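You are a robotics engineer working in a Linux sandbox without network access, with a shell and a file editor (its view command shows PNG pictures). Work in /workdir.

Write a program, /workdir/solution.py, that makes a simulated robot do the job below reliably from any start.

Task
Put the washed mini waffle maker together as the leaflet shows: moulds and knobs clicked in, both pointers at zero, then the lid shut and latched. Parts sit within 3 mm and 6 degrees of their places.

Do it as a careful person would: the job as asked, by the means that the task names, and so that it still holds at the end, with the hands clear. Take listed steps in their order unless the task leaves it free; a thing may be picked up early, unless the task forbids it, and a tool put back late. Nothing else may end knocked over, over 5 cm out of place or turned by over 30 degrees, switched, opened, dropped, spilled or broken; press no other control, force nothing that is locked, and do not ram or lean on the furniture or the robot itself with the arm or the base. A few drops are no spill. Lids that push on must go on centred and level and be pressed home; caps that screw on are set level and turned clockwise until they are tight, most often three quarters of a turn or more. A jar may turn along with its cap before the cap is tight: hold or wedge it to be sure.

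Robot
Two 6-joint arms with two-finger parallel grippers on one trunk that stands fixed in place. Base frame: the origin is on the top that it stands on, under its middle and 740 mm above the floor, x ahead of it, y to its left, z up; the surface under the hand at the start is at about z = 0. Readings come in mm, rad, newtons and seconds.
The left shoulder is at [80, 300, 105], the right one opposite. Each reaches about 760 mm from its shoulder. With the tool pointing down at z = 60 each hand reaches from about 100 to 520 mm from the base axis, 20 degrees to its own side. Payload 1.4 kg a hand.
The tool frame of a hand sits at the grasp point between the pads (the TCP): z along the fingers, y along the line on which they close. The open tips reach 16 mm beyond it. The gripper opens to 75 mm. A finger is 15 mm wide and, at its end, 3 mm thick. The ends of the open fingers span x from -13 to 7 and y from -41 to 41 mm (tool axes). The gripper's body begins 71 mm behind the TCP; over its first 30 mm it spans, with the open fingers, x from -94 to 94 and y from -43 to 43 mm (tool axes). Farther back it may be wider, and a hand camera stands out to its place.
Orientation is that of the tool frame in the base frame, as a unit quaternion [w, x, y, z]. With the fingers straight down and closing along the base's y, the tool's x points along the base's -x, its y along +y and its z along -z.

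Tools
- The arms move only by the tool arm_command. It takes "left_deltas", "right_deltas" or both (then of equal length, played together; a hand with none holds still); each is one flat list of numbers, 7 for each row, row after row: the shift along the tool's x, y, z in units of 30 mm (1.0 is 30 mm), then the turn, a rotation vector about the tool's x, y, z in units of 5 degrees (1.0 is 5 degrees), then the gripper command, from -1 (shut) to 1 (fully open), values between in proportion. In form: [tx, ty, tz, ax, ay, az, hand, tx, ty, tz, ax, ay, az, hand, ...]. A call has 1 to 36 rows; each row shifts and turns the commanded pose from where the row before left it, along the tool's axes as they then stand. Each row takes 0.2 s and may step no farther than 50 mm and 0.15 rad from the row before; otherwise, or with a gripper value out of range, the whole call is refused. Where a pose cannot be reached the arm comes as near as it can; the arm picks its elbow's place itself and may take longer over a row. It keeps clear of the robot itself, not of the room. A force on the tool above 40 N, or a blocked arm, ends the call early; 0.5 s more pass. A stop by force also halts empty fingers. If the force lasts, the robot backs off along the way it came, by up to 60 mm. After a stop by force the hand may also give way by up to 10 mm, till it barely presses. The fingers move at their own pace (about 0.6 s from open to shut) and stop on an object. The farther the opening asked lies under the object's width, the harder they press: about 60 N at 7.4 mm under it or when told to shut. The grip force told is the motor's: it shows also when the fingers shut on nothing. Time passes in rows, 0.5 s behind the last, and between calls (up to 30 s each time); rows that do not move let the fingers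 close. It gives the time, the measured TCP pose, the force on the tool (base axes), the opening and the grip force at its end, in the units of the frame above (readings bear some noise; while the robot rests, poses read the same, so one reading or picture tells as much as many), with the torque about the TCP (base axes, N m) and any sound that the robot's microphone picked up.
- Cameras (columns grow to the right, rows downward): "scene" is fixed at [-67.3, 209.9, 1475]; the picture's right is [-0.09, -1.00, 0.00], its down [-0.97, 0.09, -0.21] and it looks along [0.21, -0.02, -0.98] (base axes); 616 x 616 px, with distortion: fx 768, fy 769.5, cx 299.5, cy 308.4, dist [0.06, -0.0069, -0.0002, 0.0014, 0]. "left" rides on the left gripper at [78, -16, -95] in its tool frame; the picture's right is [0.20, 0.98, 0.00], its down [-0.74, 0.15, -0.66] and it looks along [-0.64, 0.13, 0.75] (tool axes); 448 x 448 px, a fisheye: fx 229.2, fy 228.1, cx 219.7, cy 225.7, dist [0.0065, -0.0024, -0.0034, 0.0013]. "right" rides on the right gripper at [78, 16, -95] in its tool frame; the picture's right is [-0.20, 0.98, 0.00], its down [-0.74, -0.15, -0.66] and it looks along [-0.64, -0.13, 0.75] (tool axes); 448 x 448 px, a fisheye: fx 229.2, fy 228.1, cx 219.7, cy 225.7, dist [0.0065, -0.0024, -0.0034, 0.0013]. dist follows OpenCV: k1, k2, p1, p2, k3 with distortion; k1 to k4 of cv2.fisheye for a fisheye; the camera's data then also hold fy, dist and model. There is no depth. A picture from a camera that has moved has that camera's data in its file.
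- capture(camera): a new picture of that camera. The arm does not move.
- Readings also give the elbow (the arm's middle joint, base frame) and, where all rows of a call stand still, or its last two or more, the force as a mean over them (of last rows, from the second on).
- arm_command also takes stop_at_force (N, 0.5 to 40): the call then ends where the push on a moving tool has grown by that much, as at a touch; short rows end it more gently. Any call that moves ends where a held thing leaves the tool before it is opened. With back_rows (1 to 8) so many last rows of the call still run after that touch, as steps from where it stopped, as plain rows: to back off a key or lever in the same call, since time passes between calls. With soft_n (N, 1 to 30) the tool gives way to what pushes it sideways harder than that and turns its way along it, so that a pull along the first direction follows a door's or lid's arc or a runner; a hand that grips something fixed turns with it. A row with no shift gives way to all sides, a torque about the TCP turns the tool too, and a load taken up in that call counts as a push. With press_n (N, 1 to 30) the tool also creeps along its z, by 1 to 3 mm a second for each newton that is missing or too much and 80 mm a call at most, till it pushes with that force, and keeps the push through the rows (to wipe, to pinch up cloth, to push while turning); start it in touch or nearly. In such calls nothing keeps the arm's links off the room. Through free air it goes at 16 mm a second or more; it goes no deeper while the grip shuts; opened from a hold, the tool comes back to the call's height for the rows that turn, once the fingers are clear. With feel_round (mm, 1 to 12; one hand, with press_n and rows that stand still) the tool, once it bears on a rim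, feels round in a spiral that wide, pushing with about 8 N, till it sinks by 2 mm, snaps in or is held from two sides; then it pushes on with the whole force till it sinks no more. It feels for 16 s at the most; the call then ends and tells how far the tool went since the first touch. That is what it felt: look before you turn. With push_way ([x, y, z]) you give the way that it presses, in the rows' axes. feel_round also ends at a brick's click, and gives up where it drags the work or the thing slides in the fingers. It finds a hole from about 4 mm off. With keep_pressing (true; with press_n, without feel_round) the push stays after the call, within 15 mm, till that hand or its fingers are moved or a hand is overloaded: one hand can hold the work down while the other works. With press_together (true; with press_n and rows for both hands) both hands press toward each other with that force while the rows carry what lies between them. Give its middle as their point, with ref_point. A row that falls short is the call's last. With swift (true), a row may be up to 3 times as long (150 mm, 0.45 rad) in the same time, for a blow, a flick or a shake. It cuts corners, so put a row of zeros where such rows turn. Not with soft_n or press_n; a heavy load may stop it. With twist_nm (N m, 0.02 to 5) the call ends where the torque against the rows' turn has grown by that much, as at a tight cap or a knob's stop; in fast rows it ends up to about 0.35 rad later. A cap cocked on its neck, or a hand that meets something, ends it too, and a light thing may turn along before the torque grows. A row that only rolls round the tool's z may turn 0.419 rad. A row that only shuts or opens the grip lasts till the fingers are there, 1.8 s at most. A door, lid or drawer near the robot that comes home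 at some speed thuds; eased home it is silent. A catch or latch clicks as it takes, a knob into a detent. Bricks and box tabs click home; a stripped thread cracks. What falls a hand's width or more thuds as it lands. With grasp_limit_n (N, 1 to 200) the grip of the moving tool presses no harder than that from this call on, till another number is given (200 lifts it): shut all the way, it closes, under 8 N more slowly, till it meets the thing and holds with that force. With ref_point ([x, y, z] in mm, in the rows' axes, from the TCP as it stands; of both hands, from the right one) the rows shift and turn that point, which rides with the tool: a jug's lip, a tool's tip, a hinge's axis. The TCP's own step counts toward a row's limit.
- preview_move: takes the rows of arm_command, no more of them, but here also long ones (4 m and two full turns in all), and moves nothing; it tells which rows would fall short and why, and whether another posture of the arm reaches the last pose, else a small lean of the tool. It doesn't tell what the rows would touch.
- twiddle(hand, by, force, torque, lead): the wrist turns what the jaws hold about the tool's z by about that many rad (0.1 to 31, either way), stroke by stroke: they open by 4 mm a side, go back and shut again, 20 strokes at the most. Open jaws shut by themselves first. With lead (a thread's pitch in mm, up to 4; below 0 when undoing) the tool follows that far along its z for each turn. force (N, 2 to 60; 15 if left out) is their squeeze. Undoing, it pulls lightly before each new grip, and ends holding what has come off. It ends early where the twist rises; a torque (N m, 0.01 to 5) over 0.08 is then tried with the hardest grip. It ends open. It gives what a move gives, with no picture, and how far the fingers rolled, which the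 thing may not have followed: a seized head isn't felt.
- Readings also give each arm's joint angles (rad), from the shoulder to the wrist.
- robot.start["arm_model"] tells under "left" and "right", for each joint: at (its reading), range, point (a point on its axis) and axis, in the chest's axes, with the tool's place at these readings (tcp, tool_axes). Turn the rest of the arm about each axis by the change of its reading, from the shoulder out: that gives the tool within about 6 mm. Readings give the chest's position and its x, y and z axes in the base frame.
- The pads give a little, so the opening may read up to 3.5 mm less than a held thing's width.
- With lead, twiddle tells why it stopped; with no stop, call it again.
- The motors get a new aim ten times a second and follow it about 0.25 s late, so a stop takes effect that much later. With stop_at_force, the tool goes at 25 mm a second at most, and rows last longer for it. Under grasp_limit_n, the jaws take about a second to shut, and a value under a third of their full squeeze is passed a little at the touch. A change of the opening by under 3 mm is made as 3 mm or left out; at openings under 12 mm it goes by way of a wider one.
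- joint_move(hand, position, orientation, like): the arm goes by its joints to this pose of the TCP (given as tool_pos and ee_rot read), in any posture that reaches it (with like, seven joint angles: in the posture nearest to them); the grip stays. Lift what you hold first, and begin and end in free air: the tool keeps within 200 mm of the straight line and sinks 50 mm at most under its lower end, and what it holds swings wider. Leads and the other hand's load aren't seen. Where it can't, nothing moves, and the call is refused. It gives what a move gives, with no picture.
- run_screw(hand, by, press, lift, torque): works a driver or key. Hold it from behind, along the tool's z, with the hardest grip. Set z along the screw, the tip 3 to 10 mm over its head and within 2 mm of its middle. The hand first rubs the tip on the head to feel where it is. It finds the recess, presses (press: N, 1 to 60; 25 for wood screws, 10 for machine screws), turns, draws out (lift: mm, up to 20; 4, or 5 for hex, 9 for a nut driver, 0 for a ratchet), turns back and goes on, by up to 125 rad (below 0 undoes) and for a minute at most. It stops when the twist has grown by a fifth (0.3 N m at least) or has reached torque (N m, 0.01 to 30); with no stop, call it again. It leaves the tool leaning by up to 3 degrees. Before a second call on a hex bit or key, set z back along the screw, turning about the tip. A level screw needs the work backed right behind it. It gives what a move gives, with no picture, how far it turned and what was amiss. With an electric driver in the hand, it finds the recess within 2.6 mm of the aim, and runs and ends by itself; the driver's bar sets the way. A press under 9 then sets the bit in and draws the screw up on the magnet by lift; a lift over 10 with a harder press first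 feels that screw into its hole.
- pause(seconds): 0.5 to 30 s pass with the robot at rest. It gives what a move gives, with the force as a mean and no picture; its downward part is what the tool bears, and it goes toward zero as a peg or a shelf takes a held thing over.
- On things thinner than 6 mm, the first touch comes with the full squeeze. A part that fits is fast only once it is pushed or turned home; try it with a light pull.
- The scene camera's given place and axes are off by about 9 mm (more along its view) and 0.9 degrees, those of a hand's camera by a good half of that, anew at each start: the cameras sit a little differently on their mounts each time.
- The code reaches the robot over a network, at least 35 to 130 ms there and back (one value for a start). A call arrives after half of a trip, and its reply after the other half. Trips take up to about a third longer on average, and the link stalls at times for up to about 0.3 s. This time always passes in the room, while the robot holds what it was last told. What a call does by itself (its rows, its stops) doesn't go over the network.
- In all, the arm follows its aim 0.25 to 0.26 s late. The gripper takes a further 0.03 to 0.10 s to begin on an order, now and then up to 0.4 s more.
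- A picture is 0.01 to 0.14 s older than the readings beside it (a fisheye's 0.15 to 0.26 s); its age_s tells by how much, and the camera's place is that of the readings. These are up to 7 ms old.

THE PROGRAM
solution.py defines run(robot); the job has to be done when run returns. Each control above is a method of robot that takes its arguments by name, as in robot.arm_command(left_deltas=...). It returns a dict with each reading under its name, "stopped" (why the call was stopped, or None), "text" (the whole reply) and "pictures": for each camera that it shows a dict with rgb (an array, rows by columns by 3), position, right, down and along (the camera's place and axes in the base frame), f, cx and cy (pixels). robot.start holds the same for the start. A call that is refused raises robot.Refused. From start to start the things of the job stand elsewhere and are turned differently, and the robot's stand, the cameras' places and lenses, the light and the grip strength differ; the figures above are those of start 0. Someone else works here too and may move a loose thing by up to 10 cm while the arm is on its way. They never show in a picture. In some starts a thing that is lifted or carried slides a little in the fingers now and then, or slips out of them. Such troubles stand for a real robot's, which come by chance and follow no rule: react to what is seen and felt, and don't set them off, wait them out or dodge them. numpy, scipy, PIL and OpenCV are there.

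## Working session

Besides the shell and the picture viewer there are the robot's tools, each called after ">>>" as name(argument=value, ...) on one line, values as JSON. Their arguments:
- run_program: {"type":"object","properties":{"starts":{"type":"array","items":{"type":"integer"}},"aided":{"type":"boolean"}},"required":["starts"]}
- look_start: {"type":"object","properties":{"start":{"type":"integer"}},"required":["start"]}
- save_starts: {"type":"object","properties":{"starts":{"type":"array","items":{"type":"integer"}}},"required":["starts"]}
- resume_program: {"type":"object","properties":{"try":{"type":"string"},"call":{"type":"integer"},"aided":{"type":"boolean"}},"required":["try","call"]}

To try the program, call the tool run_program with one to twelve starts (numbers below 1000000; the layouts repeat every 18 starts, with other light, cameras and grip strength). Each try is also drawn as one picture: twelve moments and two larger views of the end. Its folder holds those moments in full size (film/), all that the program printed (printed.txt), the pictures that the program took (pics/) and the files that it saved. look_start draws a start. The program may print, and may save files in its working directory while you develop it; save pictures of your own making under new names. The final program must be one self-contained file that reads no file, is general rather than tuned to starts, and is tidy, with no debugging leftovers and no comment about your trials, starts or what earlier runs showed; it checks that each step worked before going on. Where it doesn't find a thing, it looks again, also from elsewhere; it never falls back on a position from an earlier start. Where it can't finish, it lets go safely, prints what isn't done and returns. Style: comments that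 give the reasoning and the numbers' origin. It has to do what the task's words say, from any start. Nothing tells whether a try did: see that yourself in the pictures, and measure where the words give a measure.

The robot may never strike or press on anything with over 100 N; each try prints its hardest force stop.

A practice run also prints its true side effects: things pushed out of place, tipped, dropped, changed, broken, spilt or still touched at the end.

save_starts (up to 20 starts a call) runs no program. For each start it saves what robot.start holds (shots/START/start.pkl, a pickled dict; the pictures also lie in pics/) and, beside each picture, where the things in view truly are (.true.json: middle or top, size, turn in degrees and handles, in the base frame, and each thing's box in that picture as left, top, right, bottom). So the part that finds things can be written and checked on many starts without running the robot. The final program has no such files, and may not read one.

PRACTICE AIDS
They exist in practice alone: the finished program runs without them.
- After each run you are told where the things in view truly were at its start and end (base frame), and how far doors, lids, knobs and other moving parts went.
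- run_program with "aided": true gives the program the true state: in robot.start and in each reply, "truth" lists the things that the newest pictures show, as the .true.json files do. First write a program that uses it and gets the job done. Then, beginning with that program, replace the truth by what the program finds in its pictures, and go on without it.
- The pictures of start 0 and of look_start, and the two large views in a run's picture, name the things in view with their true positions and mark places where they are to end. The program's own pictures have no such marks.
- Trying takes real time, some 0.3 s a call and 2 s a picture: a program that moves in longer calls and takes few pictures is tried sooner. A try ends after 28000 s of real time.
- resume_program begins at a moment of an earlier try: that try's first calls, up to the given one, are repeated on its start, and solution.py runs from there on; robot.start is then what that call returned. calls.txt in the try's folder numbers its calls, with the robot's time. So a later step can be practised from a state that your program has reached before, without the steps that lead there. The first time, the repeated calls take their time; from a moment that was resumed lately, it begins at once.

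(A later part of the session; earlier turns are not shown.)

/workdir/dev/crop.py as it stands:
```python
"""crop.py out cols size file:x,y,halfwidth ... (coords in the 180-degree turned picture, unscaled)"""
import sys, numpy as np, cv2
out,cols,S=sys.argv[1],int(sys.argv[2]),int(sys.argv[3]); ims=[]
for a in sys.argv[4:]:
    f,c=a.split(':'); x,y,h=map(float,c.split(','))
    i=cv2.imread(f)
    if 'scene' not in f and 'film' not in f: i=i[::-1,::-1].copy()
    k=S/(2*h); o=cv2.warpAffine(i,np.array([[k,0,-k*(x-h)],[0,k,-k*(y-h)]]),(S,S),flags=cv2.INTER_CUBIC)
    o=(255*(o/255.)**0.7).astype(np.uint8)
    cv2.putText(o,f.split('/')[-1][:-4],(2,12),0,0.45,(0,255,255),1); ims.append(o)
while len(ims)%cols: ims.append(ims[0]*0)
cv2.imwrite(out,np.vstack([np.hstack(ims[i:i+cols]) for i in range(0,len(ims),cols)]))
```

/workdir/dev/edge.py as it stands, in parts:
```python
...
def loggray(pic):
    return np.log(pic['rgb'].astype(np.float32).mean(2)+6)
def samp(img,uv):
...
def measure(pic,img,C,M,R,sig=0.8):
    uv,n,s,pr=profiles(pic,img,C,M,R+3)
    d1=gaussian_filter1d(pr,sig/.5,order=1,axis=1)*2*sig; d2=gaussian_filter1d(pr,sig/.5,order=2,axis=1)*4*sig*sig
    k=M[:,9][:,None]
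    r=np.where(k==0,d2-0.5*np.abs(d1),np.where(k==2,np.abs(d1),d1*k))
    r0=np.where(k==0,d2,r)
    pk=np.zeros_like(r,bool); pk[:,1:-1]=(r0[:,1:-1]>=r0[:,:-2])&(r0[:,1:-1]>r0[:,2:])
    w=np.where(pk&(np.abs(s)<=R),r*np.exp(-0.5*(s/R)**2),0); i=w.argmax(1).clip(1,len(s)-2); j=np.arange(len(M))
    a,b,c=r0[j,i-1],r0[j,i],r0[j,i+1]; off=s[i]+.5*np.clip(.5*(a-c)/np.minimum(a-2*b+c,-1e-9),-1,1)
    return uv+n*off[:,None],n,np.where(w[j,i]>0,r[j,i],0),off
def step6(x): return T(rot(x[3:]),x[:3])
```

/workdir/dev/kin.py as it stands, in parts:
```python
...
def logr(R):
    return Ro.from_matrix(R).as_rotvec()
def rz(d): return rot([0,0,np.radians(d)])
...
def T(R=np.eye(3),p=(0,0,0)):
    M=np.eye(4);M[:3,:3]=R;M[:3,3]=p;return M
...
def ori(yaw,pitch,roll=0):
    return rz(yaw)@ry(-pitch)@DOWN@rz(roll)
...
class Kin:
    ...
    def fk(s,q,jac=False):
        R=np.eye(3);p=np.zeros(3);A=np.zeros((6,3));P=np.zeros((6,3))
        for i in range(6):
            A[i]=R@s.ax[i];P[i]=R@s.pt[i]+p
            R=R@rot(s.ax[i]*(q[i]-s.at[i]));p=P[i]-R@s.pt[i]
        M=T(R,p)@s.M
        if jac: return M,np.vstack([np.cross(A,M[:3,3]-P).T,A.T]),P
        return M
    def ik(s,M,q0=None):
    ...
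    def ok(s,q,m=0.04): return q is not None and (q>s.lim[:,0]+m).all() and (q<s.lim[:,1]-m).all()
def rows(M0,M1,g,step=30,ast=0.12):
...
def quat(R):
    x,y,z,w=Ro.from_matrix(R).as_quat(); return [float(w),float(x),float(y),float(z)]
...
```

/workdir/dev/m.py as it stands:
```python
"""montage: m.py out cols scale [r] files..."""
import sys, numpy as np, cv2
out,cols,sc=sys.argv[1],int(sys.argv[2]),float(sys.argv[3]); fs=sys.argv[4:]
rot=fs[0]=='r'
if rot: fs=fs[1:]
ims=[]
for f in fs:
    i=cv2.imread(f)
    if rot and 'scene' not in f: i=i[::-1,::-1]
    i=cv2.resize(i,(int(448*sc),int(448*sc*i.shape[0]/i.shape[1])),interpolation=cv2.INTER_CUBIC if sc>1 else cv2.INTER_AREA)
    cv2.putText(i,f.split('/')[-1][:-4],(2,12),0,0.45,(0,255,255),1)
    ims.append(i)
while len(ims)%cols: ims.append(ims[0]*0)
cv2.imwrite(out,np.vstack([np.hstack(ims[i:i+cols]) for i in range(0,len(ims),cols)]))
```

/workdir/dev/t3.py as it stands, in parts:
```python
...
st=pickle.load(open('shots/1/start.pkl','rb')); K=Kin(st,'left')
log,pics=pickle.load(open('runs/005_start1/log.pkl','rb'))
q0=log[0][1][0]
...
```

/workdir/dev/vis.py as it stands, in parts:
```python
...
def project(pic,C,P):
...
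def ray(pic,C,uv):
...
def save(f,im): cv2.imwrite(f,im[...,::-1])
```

View /workdir/v/a.png

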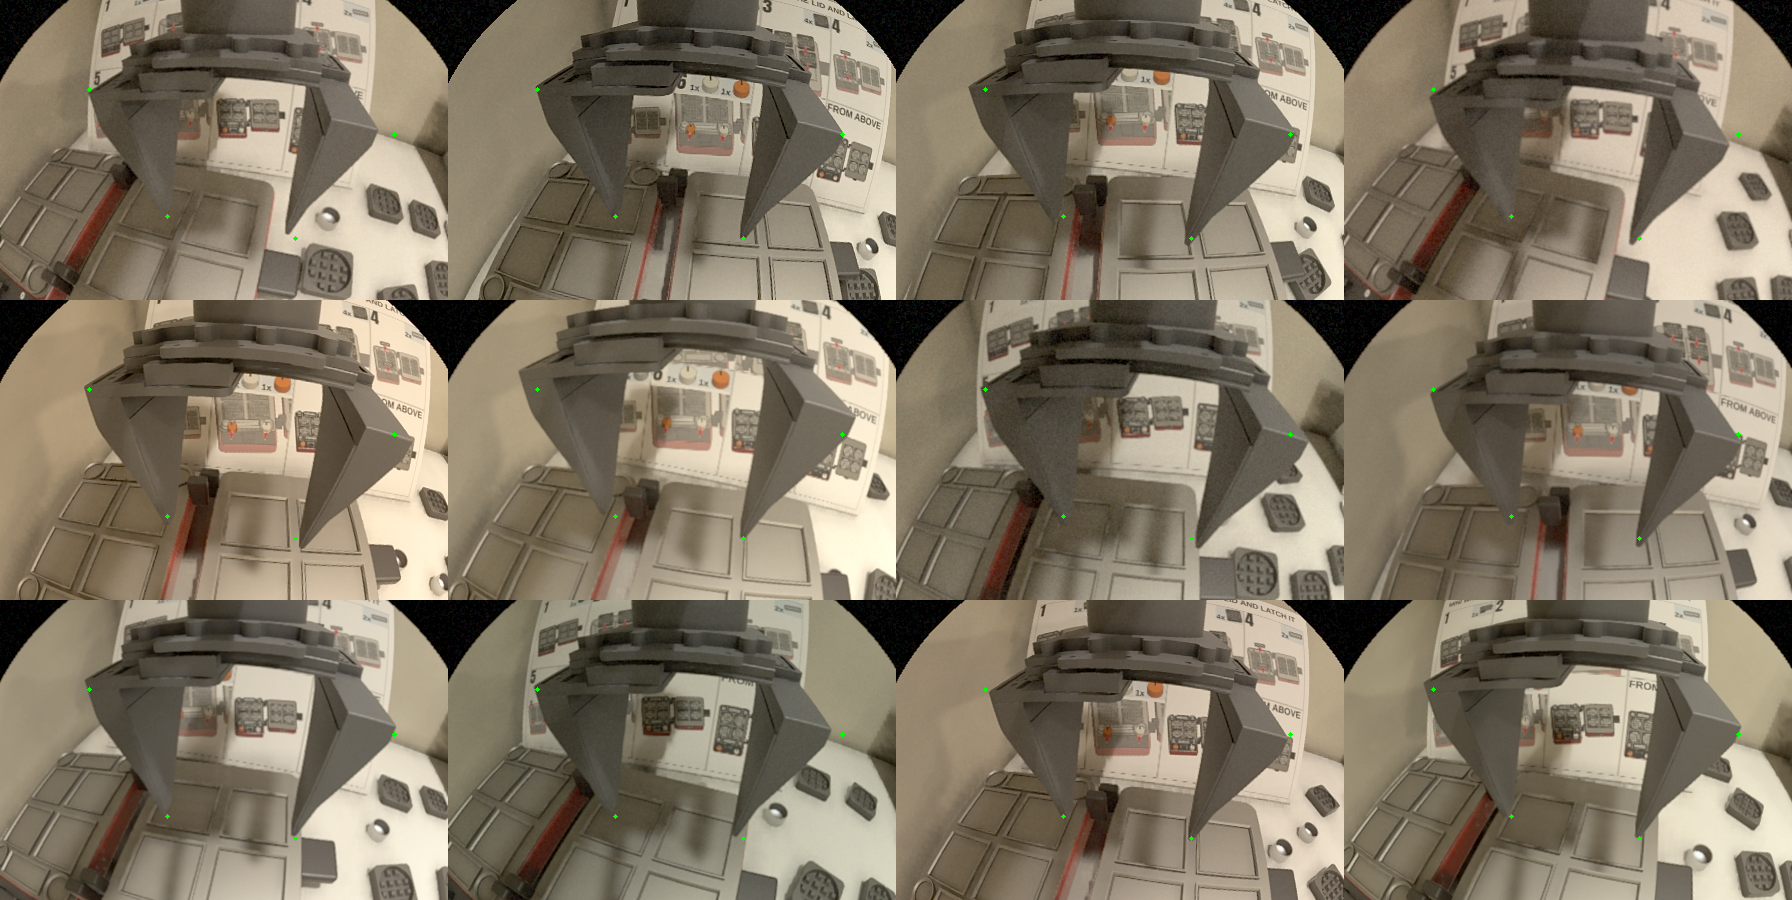

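View /workdir/v/b.png

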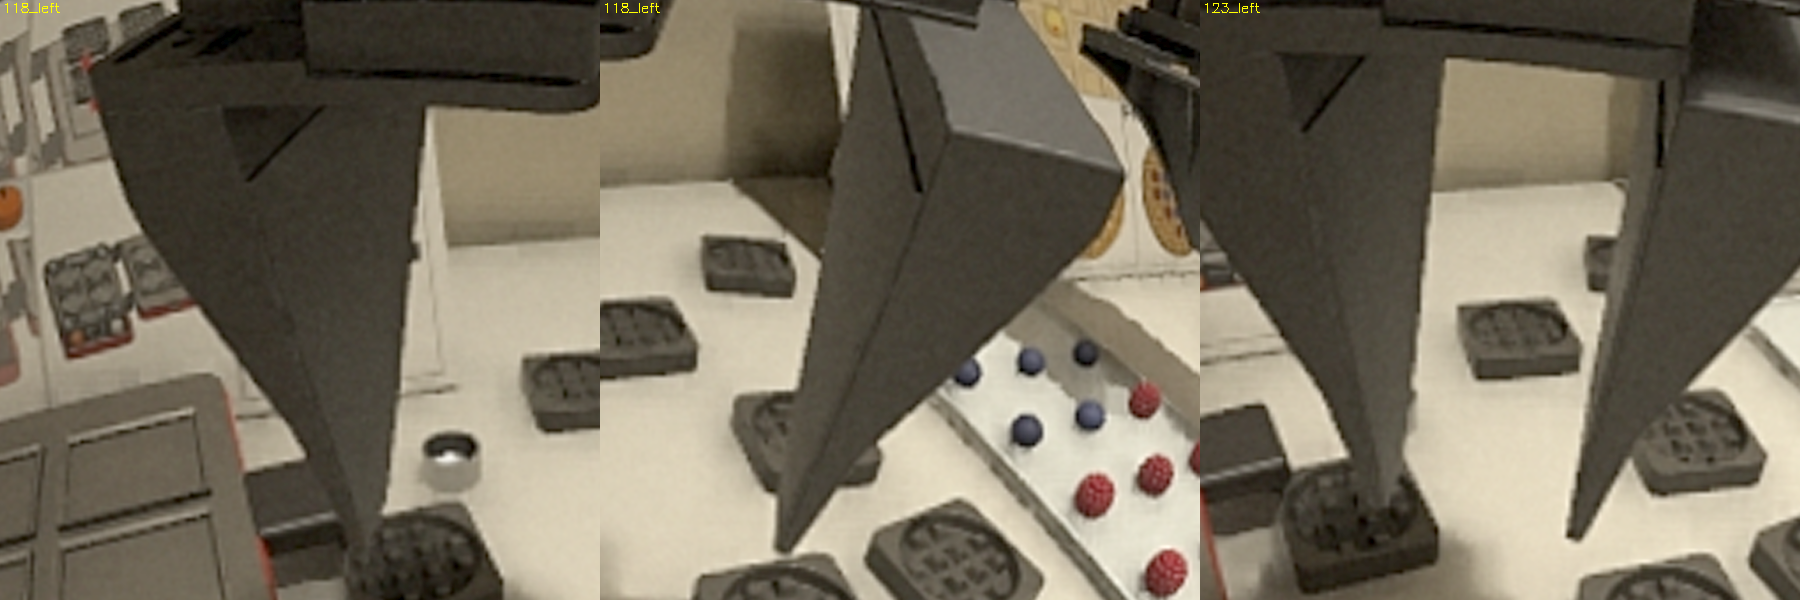

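```bash
cd /workdir
cat > solution.py <<'E'
import sys,time,pickle; sys.path.insert(0,'/workdir/dev')
from kin import *
np.set_printoptions(precision=1,suppress=True,linewidth=160)
def run(robot):
    s=robot.start; K={h:Kin(s,h) for h in('left','right')}; log=[]; C={}; Q={}
    mk=[t for t in s['truth'] if 'maker' in t['name']][0]
    W=T(rz(mk['yaw']+90),[mk['centre'][0],mk['centre'][1],0])@T(p=[25,0,0]); psi=mk['yaw']+90
    for h,y in(('left',300),('right',-300)):
        C[h]=T(ori(0,10),[380,y,140]); Q[h]=K[h].ik(C[h])
        robot.joint_move(hand=h,position=list(C[h][:3,3]),orientation=quat(C[h][:3,:3]))
    def go(h,p,yaw,pit,g=1.0,tag='',roll=0):
        q=K[h].ik(T(ori(yaw,pit,roll),p),Q[h])
        if not K[h].ok(q,.08): print('skip',p,yaw,pit); return
        n=int(np.ceil(max(np.abs(q-Q[h]).max()/.09,1))); rw=[]
        for i in range(1,n+1):
            M=K[h].fk(Q[h]+(q-Q[h])*i/n); rw+=rows(C[h],M,g,48,0.145); C[h]=M
        Q[h]=q; rw+=[0,0,0,0,0,0,g]*2
        for i in range(0,len(rw),252): r=robot.arm_command(**{h+'_deltas':rw[i:i+252]})
        if r['stopped'] or 'reach' in r['text']: print(r['text'])
        log.append((tag,h,q,r,robot.capture(camera=h)['pictures'][h]))
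    w=lambda x,y,z:(W@[x,y,z,1])[:3]
    for p,y,pit,g in [((0,0,150),0,15,1),((-70,-90,130),0,5,.5),((-120,0,110),25,0,0),((-40,-180,110),-10,5,-.5),((-40,-200,100),50,5,-1),((30,-35,90),0,20,1),((-60,-30,120),-70,5,.5),((-60,-60,120),85,5,0),((20,-150,180),10,30,1)]:
        go('left',w(*p),psi+y,pit,g,'maker')
    for p,y,pit,g in [((260,380,130),40,0,1),((260,250,130),-30,0,1),((230,100,130),-50,0,1),((380,60,130),-40,5,1),((520,20,150),-30,35,1),((250,-10,90),-60,0,0),((330,80,70),-30,0,-1)]:
        go('left',p,y,pit,g,'table')
    go('left',(250,450,140),40,5,1,'table')
    sc=robot.capture(camera='scene')
    for p,y,pit,g in [((300,-200,130),30,0,1),((330,-100,130),50,0,0),((430,-100,130),30,15,-1),((520,-60,130),30,30,1),((250,-50,100),60,0,.5)]:
        go('right',p,y,pit,g,'table')
    pickle.dump(dict(start=s,log=log,scene=sc),open('log.pkl','wb'))
E
```

```text
(no output)
```

>>> run_program(starts=[0,2,3,5,6,9], aided=true)

```text
start 0: the program ran to its end; ended at 64 s after 45 calls; force stops 0; side effects: none; picture: runs/006_start0/film.png
truly, at the start (base frame, mm): mini waffle maker middle [382.0, 513.0, 28.0], turned -92.0 degrees; drip trough middle [260.0, 326.0, 8.0], turned -91.0 degrees; drip trough middle [153.0, 271.0, 8.0], turned -58.0 degrees; corner cup middle [180.0, 443.0, 8.0], turned -62.0 degrees; corner cup middle [256.0, 239.0, 8.0], turned -72.0 degrees; corner cup middle [358.0, 185.0, 8.0], turned -87.0 degrees; corner cup middle [485.0, 183.0, 8.0], turned -100.0 degrees; mini mould middle [132.0, 112.0, 7.0], turned -80.0 degrees; mini mould middle [239.0, 34.0, 7.0], turned -120.0 degrees; mini mould middle [416.0, 185.0, 7.0], turned -95.0 degrees; mini mould middle [339.0, 13.0, 7.0], turned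 -100.0 degrees; mini mould middle [380.0, 90.0, 7.0], turned -81.0 degrees; mini mould middle [418.0, 4.0, 7.0], turned -90.0 degrees; mini mould middle [532.0, 89.0, 7.0], turned -96.0 degrees; mini mould middle [520.0, 10.0, 7.0], turned -98.0 degrees; heat knob middle [312.0, 207.0, 9.0], turned -92.0 degrees
truly, at the end (base frame, mm): mini waffle maker middle [382.0, 513.0, 28.0], turned -92.0 degrees; drip trough middle [260.0, 326.0, 8.0], turned -91.0 degrees; drip trough middle [153.0, 271.0, 8.0], turned -58.0 degrees; corner cup middle [180.0, 443.0, 8.0], turned -62.0 degrees; corner cup middle [256.0, 239.0, 8.0], turned -72.0 degrees; corner cup middle [358.0, 185.0, 8.0], turned -87.0 degrees; corner cup middle [485.0, 183.0, 8.0], turned -100.0 degrees; mini mould middle [132.0, 112.0, 7.0], turned -80.0 degrees; mini mould middle [239.0, 34.0, 7.0], turned -120.0 degrees; mini mould middle [416.0, 185.0, 7.0], turned -95.0 degrees; mini mould middle [339.0, 13.0, 7.0], turned -100.0 degrees; mini mould middle [380.0, 90.0, 7.0], turned -81.0 degrees; mini mould middle [418.0, 4.0, 7.0], turned -90.0 degrees; mini mould middle [532.0, 89.0, 7.0], turned -96.0 degrees; mini mould middle [520.0, 10.0, 7.0], turned -98.0 degrees; heat knob middle [312.0, 207.0, 9.0], turned -92.0 degrees
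skip (380, 60, 130) -40 5

start 2: the program ran to its end; ended at 62 s after 45 calls; force stops 0; side effects: none; picture: runs/006_start2/film.png
truly, at the start (base frame, mm): mini waffle maker middle [359.0, 398.0, 28.0], turned -81.0 degrees; drip trough middle [169.0, 285.0, 8.0], turned -91.0 degrees; drip trough middle [275.0, 162.0, 8.0], turned -74.0 degrees; corner cup middle [206.0, 182.0, 8.0], turned -66.0 degrees; corner cup middle [123.0, 168.0, 8.0], turned -78.0 degrees; corner cup middle [330.0, 85.0, 8.0], turned -94.0 degrees; corner cup middle [491.0, 65.0, 8.0], turned -102.0 degrees; mini mould middle [140.0, 70.0, 7.0], turned -105.0 degrees; mini mould middle [136.0, -92.0, 7.0], turned -105.0 degrees; mini mould middle [334.0, -15.0, 7.0], turned -93.0 degrees; mini mould middle [249.0, -17.0, 7.0], turned -78.0 degrees; mini mould middle [422.0, 87.0, 7.0], turned -64.0 degrees; mini mould middle [384.0, -99.0, 7.0], turned -103.0 degrees; mini mould middle [567.0, 3.0, 7.0], turned -105.0 degrees; mini mould middle [464.0, -44.0, 7.0], turned -94.0 degrees; heat knob middle [230.0, 94.0, 9.0], turned -95.0 degrees
truly, at the end (base frame, mm): mini waffle maker middle [359.0, 398.0, 28.0], turned -81.0 degrees; drip trough middle [169.0, 285.0, 8.0], turned -91.0 degrees; drip trough middle [275.0, 162.0, 8.0], turned -74.0 degrees; corner cup middle [206.0, 182.0, 8.0], turned -66.0 degrees; corner cup middle [123.0, 168.0, 8.0], turned -78.0 degrees; corner cup middle [330.0, 85.0, 8.0], turned -94.0 degrees; corner cup middle [491.0, 65.0, 8.0], turned -102.0 degrees; mini mould middle [140.0, 70.0, 7.0], turned -105.0 degrees; mini mould middle [136.0, -92.0, 7.0], turned -105.0 degrees; mini mould middle [334.0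, -15.0, 7.0], turned -93.0 degrees; mini mould middle [249.0, -17.0, 7.0], turned -78.0 degrees; mini mould middle [422.0, 87.0, 7.0], turned -64.0 degrees; mini mould middle [384.0, -99.0, 7.0], turned -103.0 degrees; mini mould middle [567.0, 3.0, 7.0], turned -105.0 degrees; mini mould middle [464.0, -44.0, 7.0], turned -94.0 degrees; heat knob middle [230.0, 94.0, 9.0], turned -95.0 degrees
skip (380, 60, 130) -40 5

start 3: the program ran to its end; ended at 65 s after 45 calls; force stops 0; side effects: none; picture: runs/006_start3/film.png
truly, at the start (base frame, mm): mini waffle maker middle [389.0, 508.0, 28.0], turned -93.0 degrees; drip trough middle [265.0, 339.0, 8.0], turned -80.0 degrees; drip trough middle [163.0, 243.0, 8.0], turned -107.0 degrees; corner cup middle [174.0, 451.0, 8.0], turned -64.0 degrees; corner cup middle [223.0, 263.0, 8.0], turned -51.0 degrees; corner cup middle [260.0, 204.0, 8.0], turned -85.0 degrees; corner cup middle [383.0, 216.0, 8.0], turned -79.0 degrees; mini mould middle [145.0, 125.0, 7.0], turned -98.0 degrees; mini mould middle [223.0, 61.0, 7.0], turned -93.0 degrees; mini mould middle [325.0, 80.0, 7.0], turned -91.0 degrees; mini mould middle [334.0, 1.0, 7.0], turned -90.0 degrees; mini mould middle [402.0, 94.0, 7.0], turned -81.0 degrees; mini mould middle [410.0, 2.0, 7.0], turned -93.0 degrees; mini mould middle [501.0, 81.0, 7.0], turned -78.0 degrees; mini mould middle [606.0, 11.0, 7.0], turned -73.0 degrees; heat knob middle [331.0, 168.0, 9.0], turned -61.0 degrees
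truly, at the end (base frame, mm): mini waffle maker middle [389.0, 508.0, 28.0], turned -93.0 degrees; drip trough middle [265.0, 339.0, 8.0], turned -80.0 degrees; drip trough middle [163.0, 243.0, 8.0], turned -107.0 degrees; corner cup middle [174.0, 451.0, 8.0], turned -64.0 degrees; corner cup middle [223.0, 263.0, 8.0], turned -51.0 degrees; corner cup middle [260.0, 204.0, 8.0], turned -85.0 degrees; corner cup middle [383.0, 216.0, 8.0], turned -79.0 degrees; mini mould middle [145.0, 125.0, 7.0], turned -98.0 degrees; mini mould middle [223.0, 61.0, 7.0], turned -93.0 degrees; mini mould middle [325.0, 80.0, 7.0], turned -91.0 degrees; mini mould middle [334.0, 1.0, 7.0], turned -90.0 degrees; mini mould middle [402.0, 94.0, 7.0], turned -81.0 degrees; mini mould middle [410.0, 2.0, 7.0], turned -93.0 degrees; mini mould middle [501.0, 81.0, 7.0], turned -78.0 degrees; mini mould middle [606.0, 11.0, 7.0], turned -73.0 degrees; heat knob middle [331.0, 168.0, 9.0], turned -61.0 degrees
skip (380, 60, 130) -40 5

start 5: the program ran to its end; ended at 64 s after 45 calls; force stops 0; side effects: none; picture: runs/006_start5/film.png
truly, at the start (base frame, mm): mini waffle maker middle [361.0, 416.0, 28.0], turned -87.0 degrees; drip trough middle [176.0, 295.0, 8.0], turned -116.0 degrees; drip trough middle [267.0, 146.0, 8.0], turned -86.0 degrees; corner cup middle [254.0, 212.0, 8.0], turned -77.0 degrees; corner cup middle [207.0, 219.0, 8.0], turned -102.0 degrees; corner cup middle [340.0, 63.0, 8.0], turned -117.0 degrees; corner cup middle [423.0, 133.0, 8.0], turned -86.0 degrees; mini mould middle [151.0, -4.0, 7.0], turned -99.0 degrees; mini mould middle [258.0, -98.0, 7.0], turned -93.0 degrees; mini mould middle [240.0, -19.0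, 7.0], turned -100.0 degrees; mini mould middle [340.0, -102.0, 7.0], turned -89.0 degrees; mini mould middle [410.0, 50.0, 7.0], turned -111.0 degrees; mini mould middle [428.0, -63.0, 7.0], turned -96.0 degrees; mini mould middle [607.0, 3.0, 7.0], turned -82.0 degrees; mini mould middle [529.0, -82.0, 7.0], turned -105.0 degrees; heat knob middle [190.0, 160.0, 9.0], turned -73.0 degrees
truly, at the end (base frame, mm): mini waffle maker middle [361.0, 416.0, 28.0], turned -87.0 degrees; drip trough middle [176.0, 295.0, 8.0], turned -116.0 degrees; drip trough middle [267.0, 146.0, 8.0], turned -86.0 degrees; corner cup middle [254.0, 212.0, 8.0], turned -77.0 degrees; corner cup middle [207.0, 219.0, 8.0], turned -102.0 degrees; corner cup middle [340.0, 63.0, 8.0], turned -117.0 degrees; corner cup middle [423.0, 133.0, 8.0], turned -86.0 degrees; mini mould middle [151.0, -4.0, 7.0], turned -99.0 degrees; mini mould middle [258.0, -98.0, 7.0], turned -93.0 degrees; mini mould middle [240.0, -19.0, 7.0], turned -100.0 degrees; mini mould middle [340.0, -102.0, 7.0], turned -89.0 degrees; mini mould middle [410.0, 50.0, 7.0], turned -111.0 degrees; mini mould middle [428.0, -63.0, 7.0], turned -96.0 degrees; mini mould middle [607.0, 3.0, 7.0], turned -82.0 degrees; mini mould middle [529.0, -82.0, 7.0], turned -105.0 degrees; heat knob middle [190.0, 160.0, 9.0], turned -73.0 degrees
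skip (380, 60, 130) -40 5

start 6: the program ran to its end; ended at 63 s after 45 calls; force stops 0; side effects: none; picture: runs/006_start6/film.png
truly, at the start (base frame, mm): mini waffle maker middle [382.0, 488.0, 28.0], turned -92.0 degrees; drip trough middle [185.0, 434.0, 8.0], turned -89.0 degrees; drip trough middle [146.0, 312.0, 8.0], turned -88.0 degrees; corner cup middle [226.0, 325.0, 8.0], turned -70.0 degrees; corner cup middle [163.0, 203.0, 8.0], turned -56.0 degrees; corner cup middle [257.0, 243.0, 8.0], turned -62.0 degrees; corner cup middle [485.0, 194.0, 8.0], turned -94.0 degrees; mini mould middle [264.0, 93.0, 7.0], turned -90.0 degrees; mini mould middle [132.0, 120.0, 7.0], turned -101.0 degrees; mini mould middle [409.0, 163.0, 7.0], turned -99.0 degrees; mini mould middle [327.0, 10.0, 7.0], turned -82.0 degrees; mini mould middle [383.0, 86.0, 7.0], turned -94.0 degrees; mini mould middle [415.0, 8.0, 7.0], turned -93.0 degrees; mini mould middle [495.0, 99.0, 7.0], turned -87.0 degrees; mini mould middle [584.0, 63.0, 7.0], turned -76.0 degrees; heat knob middle [229.0, 187.0, 9.0], turned -72.0 degrees
truly, at the end (base frame, mm): mini waffle maker middle [382.0, 488.0, 28.0], turned -92.0 degrees; drip trough middle [185.0, 434.0, 8.0], turned -89.0 degrees; drip trough middle [146.0, 312.0, 8.0], turned -88.0 degrees; corner cup middle [226.0, 325.0, 8.0], turned -70.0 degrees; corner cup middle [163.0, 203.0, 8.0], turned -56.0 degrees; corner cup middle [257.0, 243.0, 8.0], turned -62.0 degrees; corner cup middle [485.0, 194.0, 8.0], turned -94.0 degrees; mini mould middle [264.0, 93.0, 7.0], turned -90.0 degrees; mini mould middle [132.0, 120.0, 7.0], turned -101.0 degrees; mini mould middle [409.0, 163.0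, 7.0], turned -99.0 degrees; mini mould middle [327.0, 10.0, 7.0], turned -82.0 degrees; mini mould middle [337.0, 89.0, 7.0], turned -90.0 degrees; mini mould middle [415.0, 8.0, 7.0], turned -93.0 degrees; mini mould middle [495.0, 99.0, 7.0], turned -87.0 degrees; mini mould middle [584.0, 63.0, 7.0], turned -76.0 degrees; heat knob middle [229.0, 187.0, 9.0], turned -72.0 degrees
skip (380, 60, 130) -40 5

start 9: the program ran to its end; ended at 64 s after 45 calls; force stops 0; side effects: none; picture: runs/006_start9/film.png
truly, at the start (base frame, mm): mini waffle maker middle [373.0, 486.0, 28.0], turned -92.0 degrees; drip trough middle [174.0, 448.0, 8.0], turned -115.0 degrees; drip trough middle [158.0, 309.0, 8.0], turned -94.0 degrees; corner cup middle [212.0, 331.0, 8.0], turned -88.0 degrees; corner cup middle [238.0, 246.0, 8.0], turned -127.0 degrees; corner cup middle [339.0, 144.0, 8.0], turned -96.0 degrees; corner cup middle [498.0, 189.0, 8.0], turned -93.0 degrees; mini mould middle [150.0, 134.0, 7.0], turned -62.0 degrees; mini mould middle [161.0, 19.0, 7.0], turned -66.0 degrees; mini mould middle [276.0, 79.0, 7.0], turned -96.0 degrees; mini mould middle [288.0, 5.0, 7.0], turned -93.0 degrees; mini mould middle [407.0, 139.0, 7.0], turned -116.0 degrees; mini mould middle [399.0, 45.0, 7.0], turned -113.0 degrees; mini mould middle [582.0, 121.0, 7.0], turned -104.0 degrees; mini mould middle [569.0, 28.0, 7.0], turned -120.0 degrees; heat knob middle [183.0, 206.0, 9.0], turned -118.0 degrees
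truly, at the end (base frame, mm): mini waffle maker middle [373.0, 486.0, 28.0], turned -92.0 degrees; drip trough middle [174.0, 448.0, 8.0], turned -115.0 degrees; drip trough middle [158.0, 309.0, 8.0], turned -94.0 degrees; corner cup middle [212.0, 331.0, 8.0], turned -88.0 degrees; corner cup middle [238.0, 246.0, 8.0], turned -127.0 degrees; corner cup middle [339.0, 144.0, 8.0], turned -96.0 degrees; corner cup middle [498.0, 189.0, 8.0], turned -93.0 degrees; mini mould middle [150.0, 134.0, 7.0], turned -62.0 degrees; mini mould middle [161.0, 19.0, 7.0], turned -66.0 degrees; mini mould middle [305.0, 89.0, 7.0], turned -99.0 degrees; mini mould middle [288.0, 5.0, 7.0], turned -93.0 degrees; mini mould middle [407.0, 139.0, 7.0], turned -116.0 degrees; mini mould middle [399.0, 45.0, 7.0], turned -113.0 degrees; mini mould middle [582.0, 121.0, 7.0], turned -104.0 degrees; mini mould middle [569.0, 28.0, 7.0], turned -120.0 degrees; heat knob middle [183.0, 206.0, 9.0], turned -118.0 degrees
skip (380, 60, 130) -40 5
```

```bash
cd /workdir; cat > dev/t5.py <<'E'
import pickle,sys; sys.path.insert(0,'dev')
from vis import *
log,pics=pickle.load(open('runs/005_start1/log.pkl','rb'))
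o=[]
for i in (0,3):
    im=(255*(pics[i][1]['pictures']['left']['rgb'][::-1,::-1]/255.)**.55).astype(np.uint8)
    k=2.9; x0,y0=80,30
    im=cv2.warpAffine(im,np.array([[k,0,-k*x0],[0,k,-k*y0]]),(930,700),flags=cv2.INTER_CUBIC)
    for x in range(80,400,20):
        cv2.putText(im,str(x),(int((x-x0)*k)-10,10),0,.35,(255,255,0))
        for y in range(40,270,20): cv2.circle(im,(int((x-x0)*k),int((y-y0)*k)),1,(0,255,0),-1)
    for y in range(40,270,20): cv2.putText(im,str(y),(2,int((y-y0)*k)+3),0,.35,(255,255,0))
    o.append(im)
save('v/a.png',np.hstack(o))
E
python3 dev/t5.py
```

```text
(no output)
```

View /workdir/v/a.png

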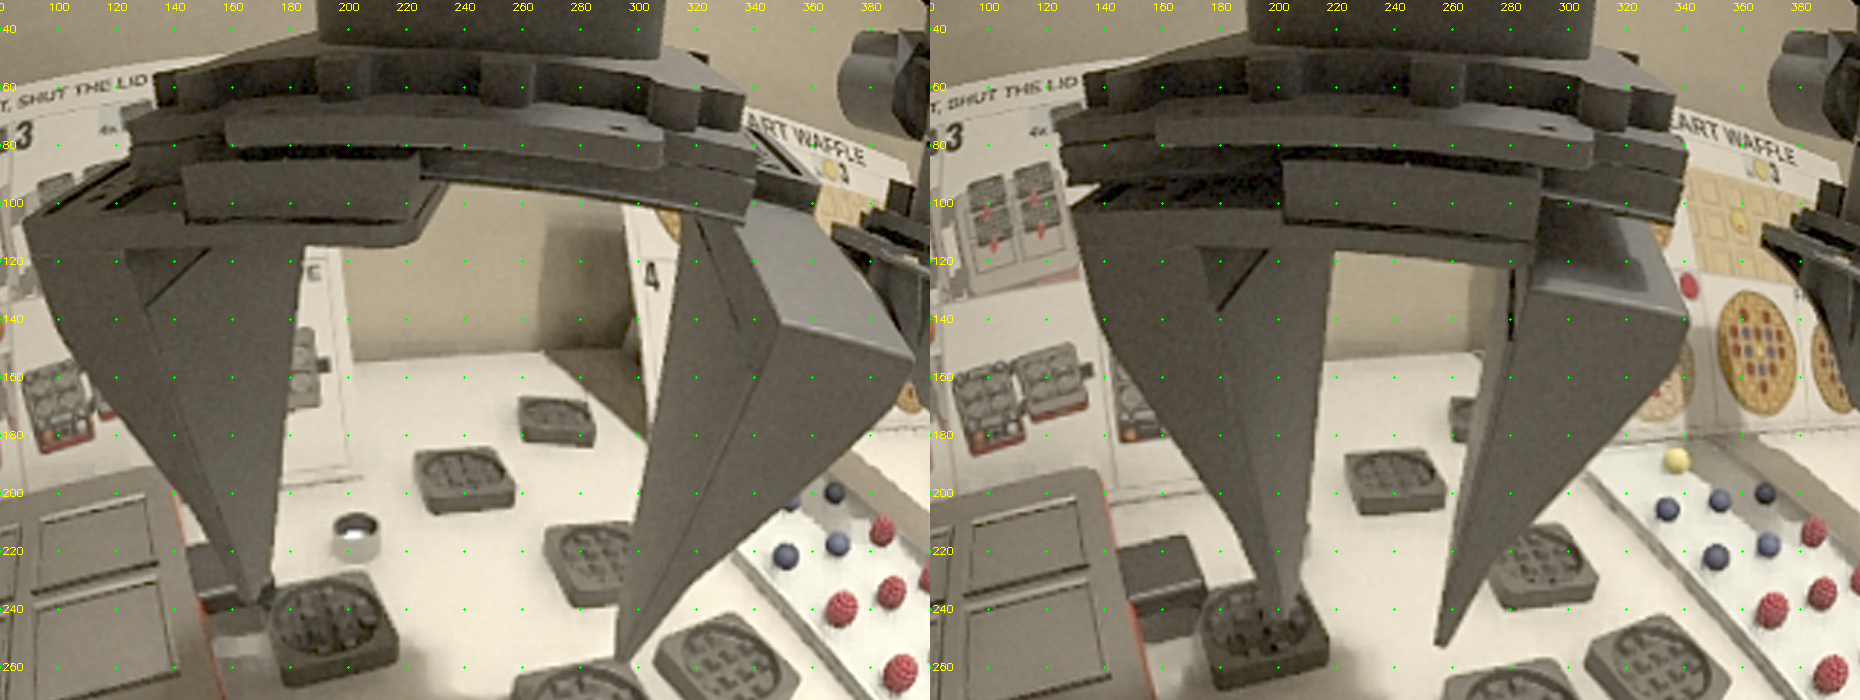

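```bash
cd /workdir; cat > dev/t6.py <<'E'
import pickle,sys; sys.path.insert(0,'dev')
from vis import *
from scipy.optimize import least_squares
np.set_printoptions(precision=1,suppress=True,linewidth=160)
log,pics=pickle.load(open('runs/005_start1/log.pkl','rb')); p=pics[0][1]['pictures']['left']
X0=T(rot(np.radians([-34.4,-28.0,74.8])),[78,-16,-95.5])
for n,s,a,b in [('a1',1,(88.3,107.5),(128.3,102)),('a2',1,(101,143),(140,142)),('a3',1,(152,211),(184,212)),('atip',1,(165,237),(200,243)),('ain',1,(174,224),(208,227)),('anotch',1,(130,136),(179,137.5)),('arack',1,(225,84),(290,88)),('arack2',1,(224,112),(287,121)),
 ('b1',-1,(395,156),(342,141)),('b2',-1,(348.5,140.5),(287,132)),('b3',-1,(319,233),(274,227)),('btip',-1,(294.5,258.5),(256.5,252.5)),('bnotch',-1,(335,144),(280,147))]:
    f=lambda P:np.r_[project(p,X0,P+[0,s*37.5,0])-(447-np.array(a)),project(p,X0,P+[0,s*15,0])-(447-np.array(b))]
    r=least_squares(f,np.array([0,0,-30.])); print(n,r.x,r.fun)
E
python3 dev/t6.py;  python3 dev/m.py v/b.png 4 1.05 r $(ls runs/006_start6/pics/*left.png | sed -n '11,16p')  $(ls runs/006_start6/pics/*right.png | sed -n '3p;5p')
```

```text
a1 [  2.2  24.3 -69. ] [ 0.1  0.5 -0.  -0.5]
a2 [  3.   22.5 -50.4] [ 0.   0.6  0.  -0.5]
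a3 [-12.   15.7   9.1] [-0.3  1.9  0.3 -1.9]
atip [ 4.7  0.5 13.7] [-0.   0.2  0.  -0.2]
ain [-7.7 -1.  14.2] [-0.2  1.3  0.2 -1.2]
anotch [  5.2   2.8 -54.8] [-0.  -0.2 -0.   0.2]
arack [ -2.8 -36.1 -74.6] [-0.   1.1  0.2 -1.1]
arack2 [  0.8 -36.4 -64. ] [ 0.1 -1.1 -0.2  1. ]
b1 [  5.1 -26.4 -61.5] [-0.2  0.5  0.1 -0.5]
b2 [  3.4  -6.8 -61.1] [ 0.4 -1.6 -0.2  1.6]
b3 [  5.8  -8.9 -12.4] [ 0.1 -0.5 -0.1  0.5]
btip [ 3.9 -2.9 14.8] [-0.   0.1  0.  -0.1]
bnotch [ -6.9  -5.7 -51.1] [ 1.3 -6.2 -0.9  6.2]
```

View /workdir/v/b.png

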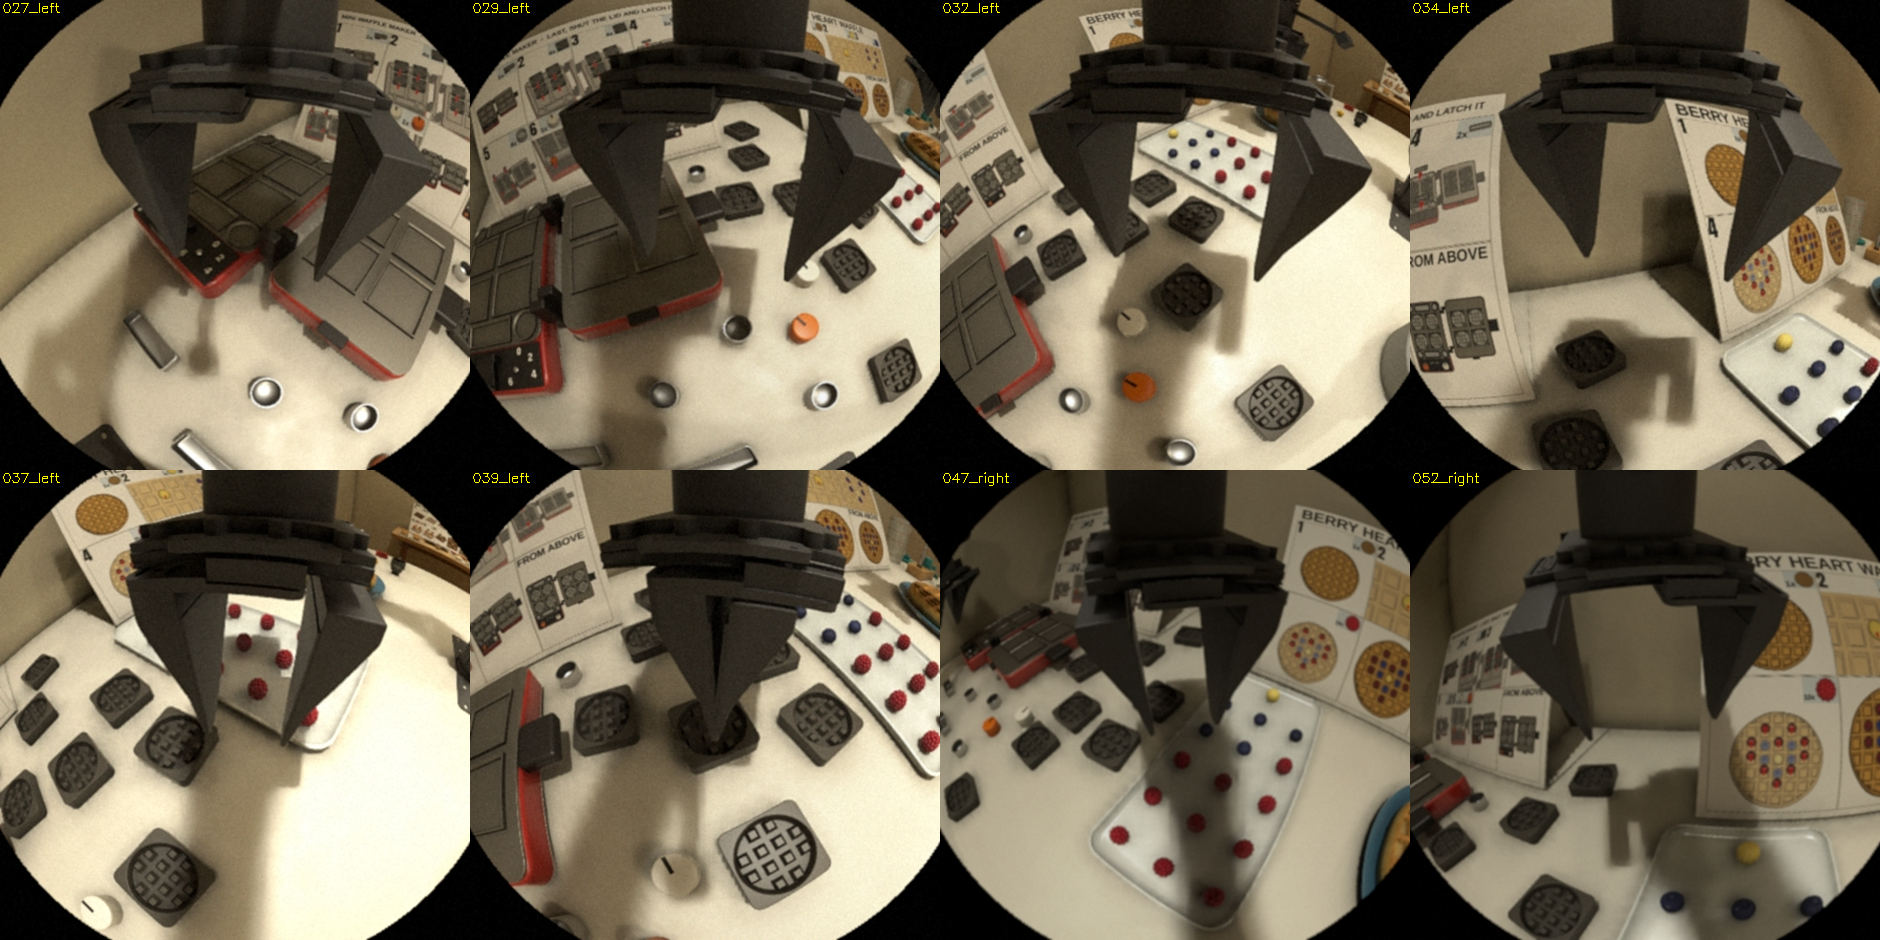

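```bash
cd /workdir; python3 - <<'E'
import re
s=open('dev/edge.py').read()
s=s.replace("return np.log(pic['rgb'].astype(np.float32).mean(2)+6)","return pic['rgb'].astype(np.float32).mean(2)")
s=s.replace("""    d1=gaussian_filter1d(pr,sig/.5,order=1,axis=1)*2*sig; d2=gaussian_filter1d(pr,sig/.5,order=2,axis=1)*4*sig*sig
""","""    d1=gaussian_filter1d(pr,sig/.5,order=1,axis=1)*2*sig; d2=gaussian_filter1d(pr,sig/.5,order=2,axis=1)*4*sig*sig
    lv=gaussian_filter1d(pr,6,axis=1)+10
""")
s=s.replace("r0=np.where(k==0,d2,r)","r0=np.where(k==0,d2,r); r=r/lv")
open('dev/edge.py','w').write(s)
E
cat > dev/gba.py <<'E'
import pickle,sys,glob; sys.path.insert(0,'dev')
from edge import *
from scipy.optimize import least_squares
from scipy.sparse import lil_matrix
np.set_printoptions(precision=2,suppress=True,linewidth=170)
X0=T(rot(np.radians([-34.4,-28.0,74.8])),[78,-16,-95.5])
MIR=np.diag([1,-1,1,1.]); FL=np.diag([-1,1,1,1.])
def mount0(h): return X0 if h=='left' else MIR@X0@FL
log,pics=pickle.load(open('runs/005_start1/log.pkl','rb')); p0=pics[0][1]['pictures']['left']
def hit(uv,ax,val,s):
    v=ray(p0,X0,447-np.array(uv,float)); o=X0[:3,3]-[0,s*37.5,0]; return o+v*(val-o[ax])/v[ax]
# lines: side, a, b, normal
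LN=[(1,hit((90,114),0,3,1),hit((99,138),0,3,1),(0,1,0)),(1,hit((104,147),0,3.5,1),hit((149,207),0,4,1),(0,1,0)),(1,hit((154,215),0,4,1),hit((163,234),0,4,1),(0,1,0)),
 (1,hit((183.5,121),1,0,1),hit((174.5,219),1,0,1),(0,-1,0)),(1,hit((190,115),0,1,1),hit((217,114),0,1,1),(0,0,1)),
 (-1,hit((391,163),0,5,-1),hit((322,230),0,5,-1),(0,-1,0)),(-1,hit((316,237),0,5,-1),hit((298,255),0,4.5,-1),(0,-1,0)),
 (-1,hit((313,122),1,0,-1),hit((294,238),1,0,-1),(0,1,0)),(-1,hit((392,149),2,-62,-1),hit((368,112),2,-66,-1),(0,-1,-.3))]
NS=[3,8,3,9,3,8,3,9,4]
E0=np.array([[l[1],l[2]] for l in LN])
def marks(E,w,h):
    o=[]
    for i,(l,e) in enumerate(zip(LN,E)):
        if i==7 and w<44: continue
        if i in(3,7) and w<8: continue
        if i==4 and w<55: continue
        if i==8 and w<44: continue
        d=np.linalg.norm(e[1]-e[0])
        for k in range(NS[i]):
            o.append(np.r_[e[0]+(e[1]-e[0])*(k+.5)/NS[i]+[0,l[0]*w/2,0],(e[1]-e[0])/d,l[3],1,d/NS[i]/2,i])
    o=np.array(o)
    if h=='right': o[:,[1,4,7]]*=-1
    return o
sets={}
sets[(1,'left')]=[(c['pictures']['left'],r['left_gripper_width']) for r,c in pics]
for f in sorted(glob.glob('runs/006_start*/log.pkl')):
    D=pickle.load(open(f,'rb')); s=int(f.split('start')[1].split('/')[0])
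    for tag,h,q,r,p in D['log']:
        if tag=='table' or r[h+'_gripper_width']<60: sets.setdefault((s,h),[]).append((p,r[h+'_gripper_width']))
for s in range(18):
    st=pickle.load(open(f'shots/{s}/start.pkl','rb'))
    sets.setdefault((s,'right'),[]).append((st['pictures']['right'],75.))
def fitmount(E,S,h,X,Rs):
    for R in Rs:
        obs=[]
        for p,w in S:
            m=marks(E,w,h); q,n,st,off=measure(p,loggray(p),X,m,R,max(.8,R/8)); obs.append((p,m,q,n,np.minimum(st/.15,1)))
        def f(x):
            Y=X@step6(x); d=inv(mount0(h))@Y
            return np.concatenate([((project(p,Y,m[:,:3])-q)*n).sum(1)*w for p,m,q,n,w in obs]+[d[:3,3]/10,logr(d[:3,:3])*60])
        r=least_squares(f,np.zeros(6),loss='cauchy',f_scale=R/4,x_scale=[1,1,1,.01,.01,.01]); X=X@step6(r.x)
    return X,np.median(np.abs(r.fun))
if __name__=='__main__':
    E=E0.copy(); Xs={}
    for k,S in sets.items():
        Xs[k],e=fitmount(E,S,k[1],mount0(k[1]),(25,15,8,4,3))
    keys=list(sets)
    for R in (4,3,2,2):
        obs=[]
        for j,k in enumerate(keys):
            for p,w in sets[k]:
                m=marks(E,w,k[1]); q,n,st,off=measure(p,loggray(p),Xs[k],m,R); wt=np.minimum(st/.15,1)
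                f=lambda P,X:((project(p,X,P)-q)*n).sum(1)*wt
                r0=f(m[:,:3],Xs[k]); Jm=np.zeros((len(m),E.size+6*len(keys)))
                for a in range(E.size):
                    e=E.copy(); e.ravel()[a]+=.01; Jm[:,a]=(f(marks(e,w,k[1])[:,:3],Xs[k])-r0)/.01
                for a in range(6): Jm[:,E.size+6*j+a]=(f(m[:,:3],Xs[k]@step6(np.eye(6)[a]*1e-4))-r0)/1e-4
                obs.append((r0,Jm))
        r0=np.concatenate([o[0] for o in obs]); Jm=np.vstack([o[1] for o in obs])
        pr=np.r_[(E-E0).ravel(),np.concatenate([(lambda d:np.r_[d[:3,3],logr(d[:3,:3])])(inv(mount0(k[1]))@Xs[k]) for k in keys])]
        pw=np.r_[np.full(E.size,1/15),np.tile([1/3,1/3,1/3,150,150,150],len(keys))]*.5
        x=np.zeros(len(pr))
        for it in range(8):
            w=1/(1+((r0+Jm@x)/(R/5))**2); x=-np.linalg.solve(Jm.T@(Jm*w[:,None])+np.diag(pw**2),Jm.T@(w*r0)+pw**2*pr)
        E=E+x[:E.size].reshape(E.shape)
        for j,k in enumerate(keys): Xs[k]=Xs[k]@step6(x[E.size+6*j:][:6])
        print(R,np.median(np.abs(r0+Jm@x)))
    for l,e in zip(LN,E): print(l[0],e.ravel())
    dd=[]
    for k in keys:
        d=Xs[k]@inv(mount0(k[1])); dd.append(np.r_[Xs[k][:3,3]-mount0(k[1])[:3,3],np.degrees(logr(d[:3,:3]))])
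        if len(sets[k])>1: print(k,dd[-1])
    print(np.mean(dd,0),np.std(dd,0))
    pickle.dump((E,Xs),open('dev/g1.pkl','wb'))
E
time python3 dev/gba.py
```

```text
4 0.1726812566870849
3 0.1439295979950152
2 0.11773136852452351
2 0.11538432753221665
1 [  6.2   22.56 -65.8    6.09  22.67 -52.96]
1 [  6.37  21.28 -48.15   6.97   5.02 -10.86]
1 [ 7.24  4.42 -4.47  7.22  1.43 12.13]
1 [-50.11   2.84 -34.51  -7.18  -0.33  10.75]
1 [  6.98 -23.46 -65.38   6.59 -33.85 -65.48]
-1 [  4.7  -26.02 -57.76   4.93  -8.   -15.08]
-1 [ 4.68 -6.44 -8.86  4.5  -3.12 10.  ]
-1 [-51.64  -1.65 -36.15  -9.7    0.91  10.59]
-1 [  1.12 -24.05 -63.19 -25.18 -23.73 -63.36]
(1, 'left') [-0.47  0.97 -0.73 -0.08  0.36 -0.34]
(0, 'left') [ 4.57 -4.59 -3.71 -1.    0.16 -0.14]
(0, 'right') [-0.9  -2.68  0.04 -0.12  0.23  0.32]
(2, 'left') [-6.27 -2.03  3.17 -0.29  0.06 -0.46]
(2, 'right') [-0.05  0.13 -0.42  0.19  0.19  0.58]
(3, 'left') [-0.42 -0.57 -5.03  0.44 -0.24  0.06]
(3, 'right') [ 6.9  -0.25  0.35 -0.42 -0.22  0.22]
(5, 'left') [-5.54 -0.97  9.95  0.14 -0.16 -0.46]
(5, 'right') [-0.93  0.02 -2.32 -0.14  0.23 -0.36]
(6, 'left') [-6.01  4.73  1.82 -0.12 -0.11 -0.49]
(6, 'right') [ 6.71  4.63 -8.98  0.14 -0.15  0.35]
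(9, 'left') [ 3.1  -2.99 -0.39  0.12 -0.52 -0.26]
(9, 'right') [ 0.99 -3.06  4.61 -0.01 -0.03 -0.08]
[-0.02 -0.42 -0.03 -0.07 -0.   -0.02] [3.74 2.53 4.84 0.27 0.27 0.29]
real	0m29.090s
user	0m29.511s
sys	0m0.178s
```

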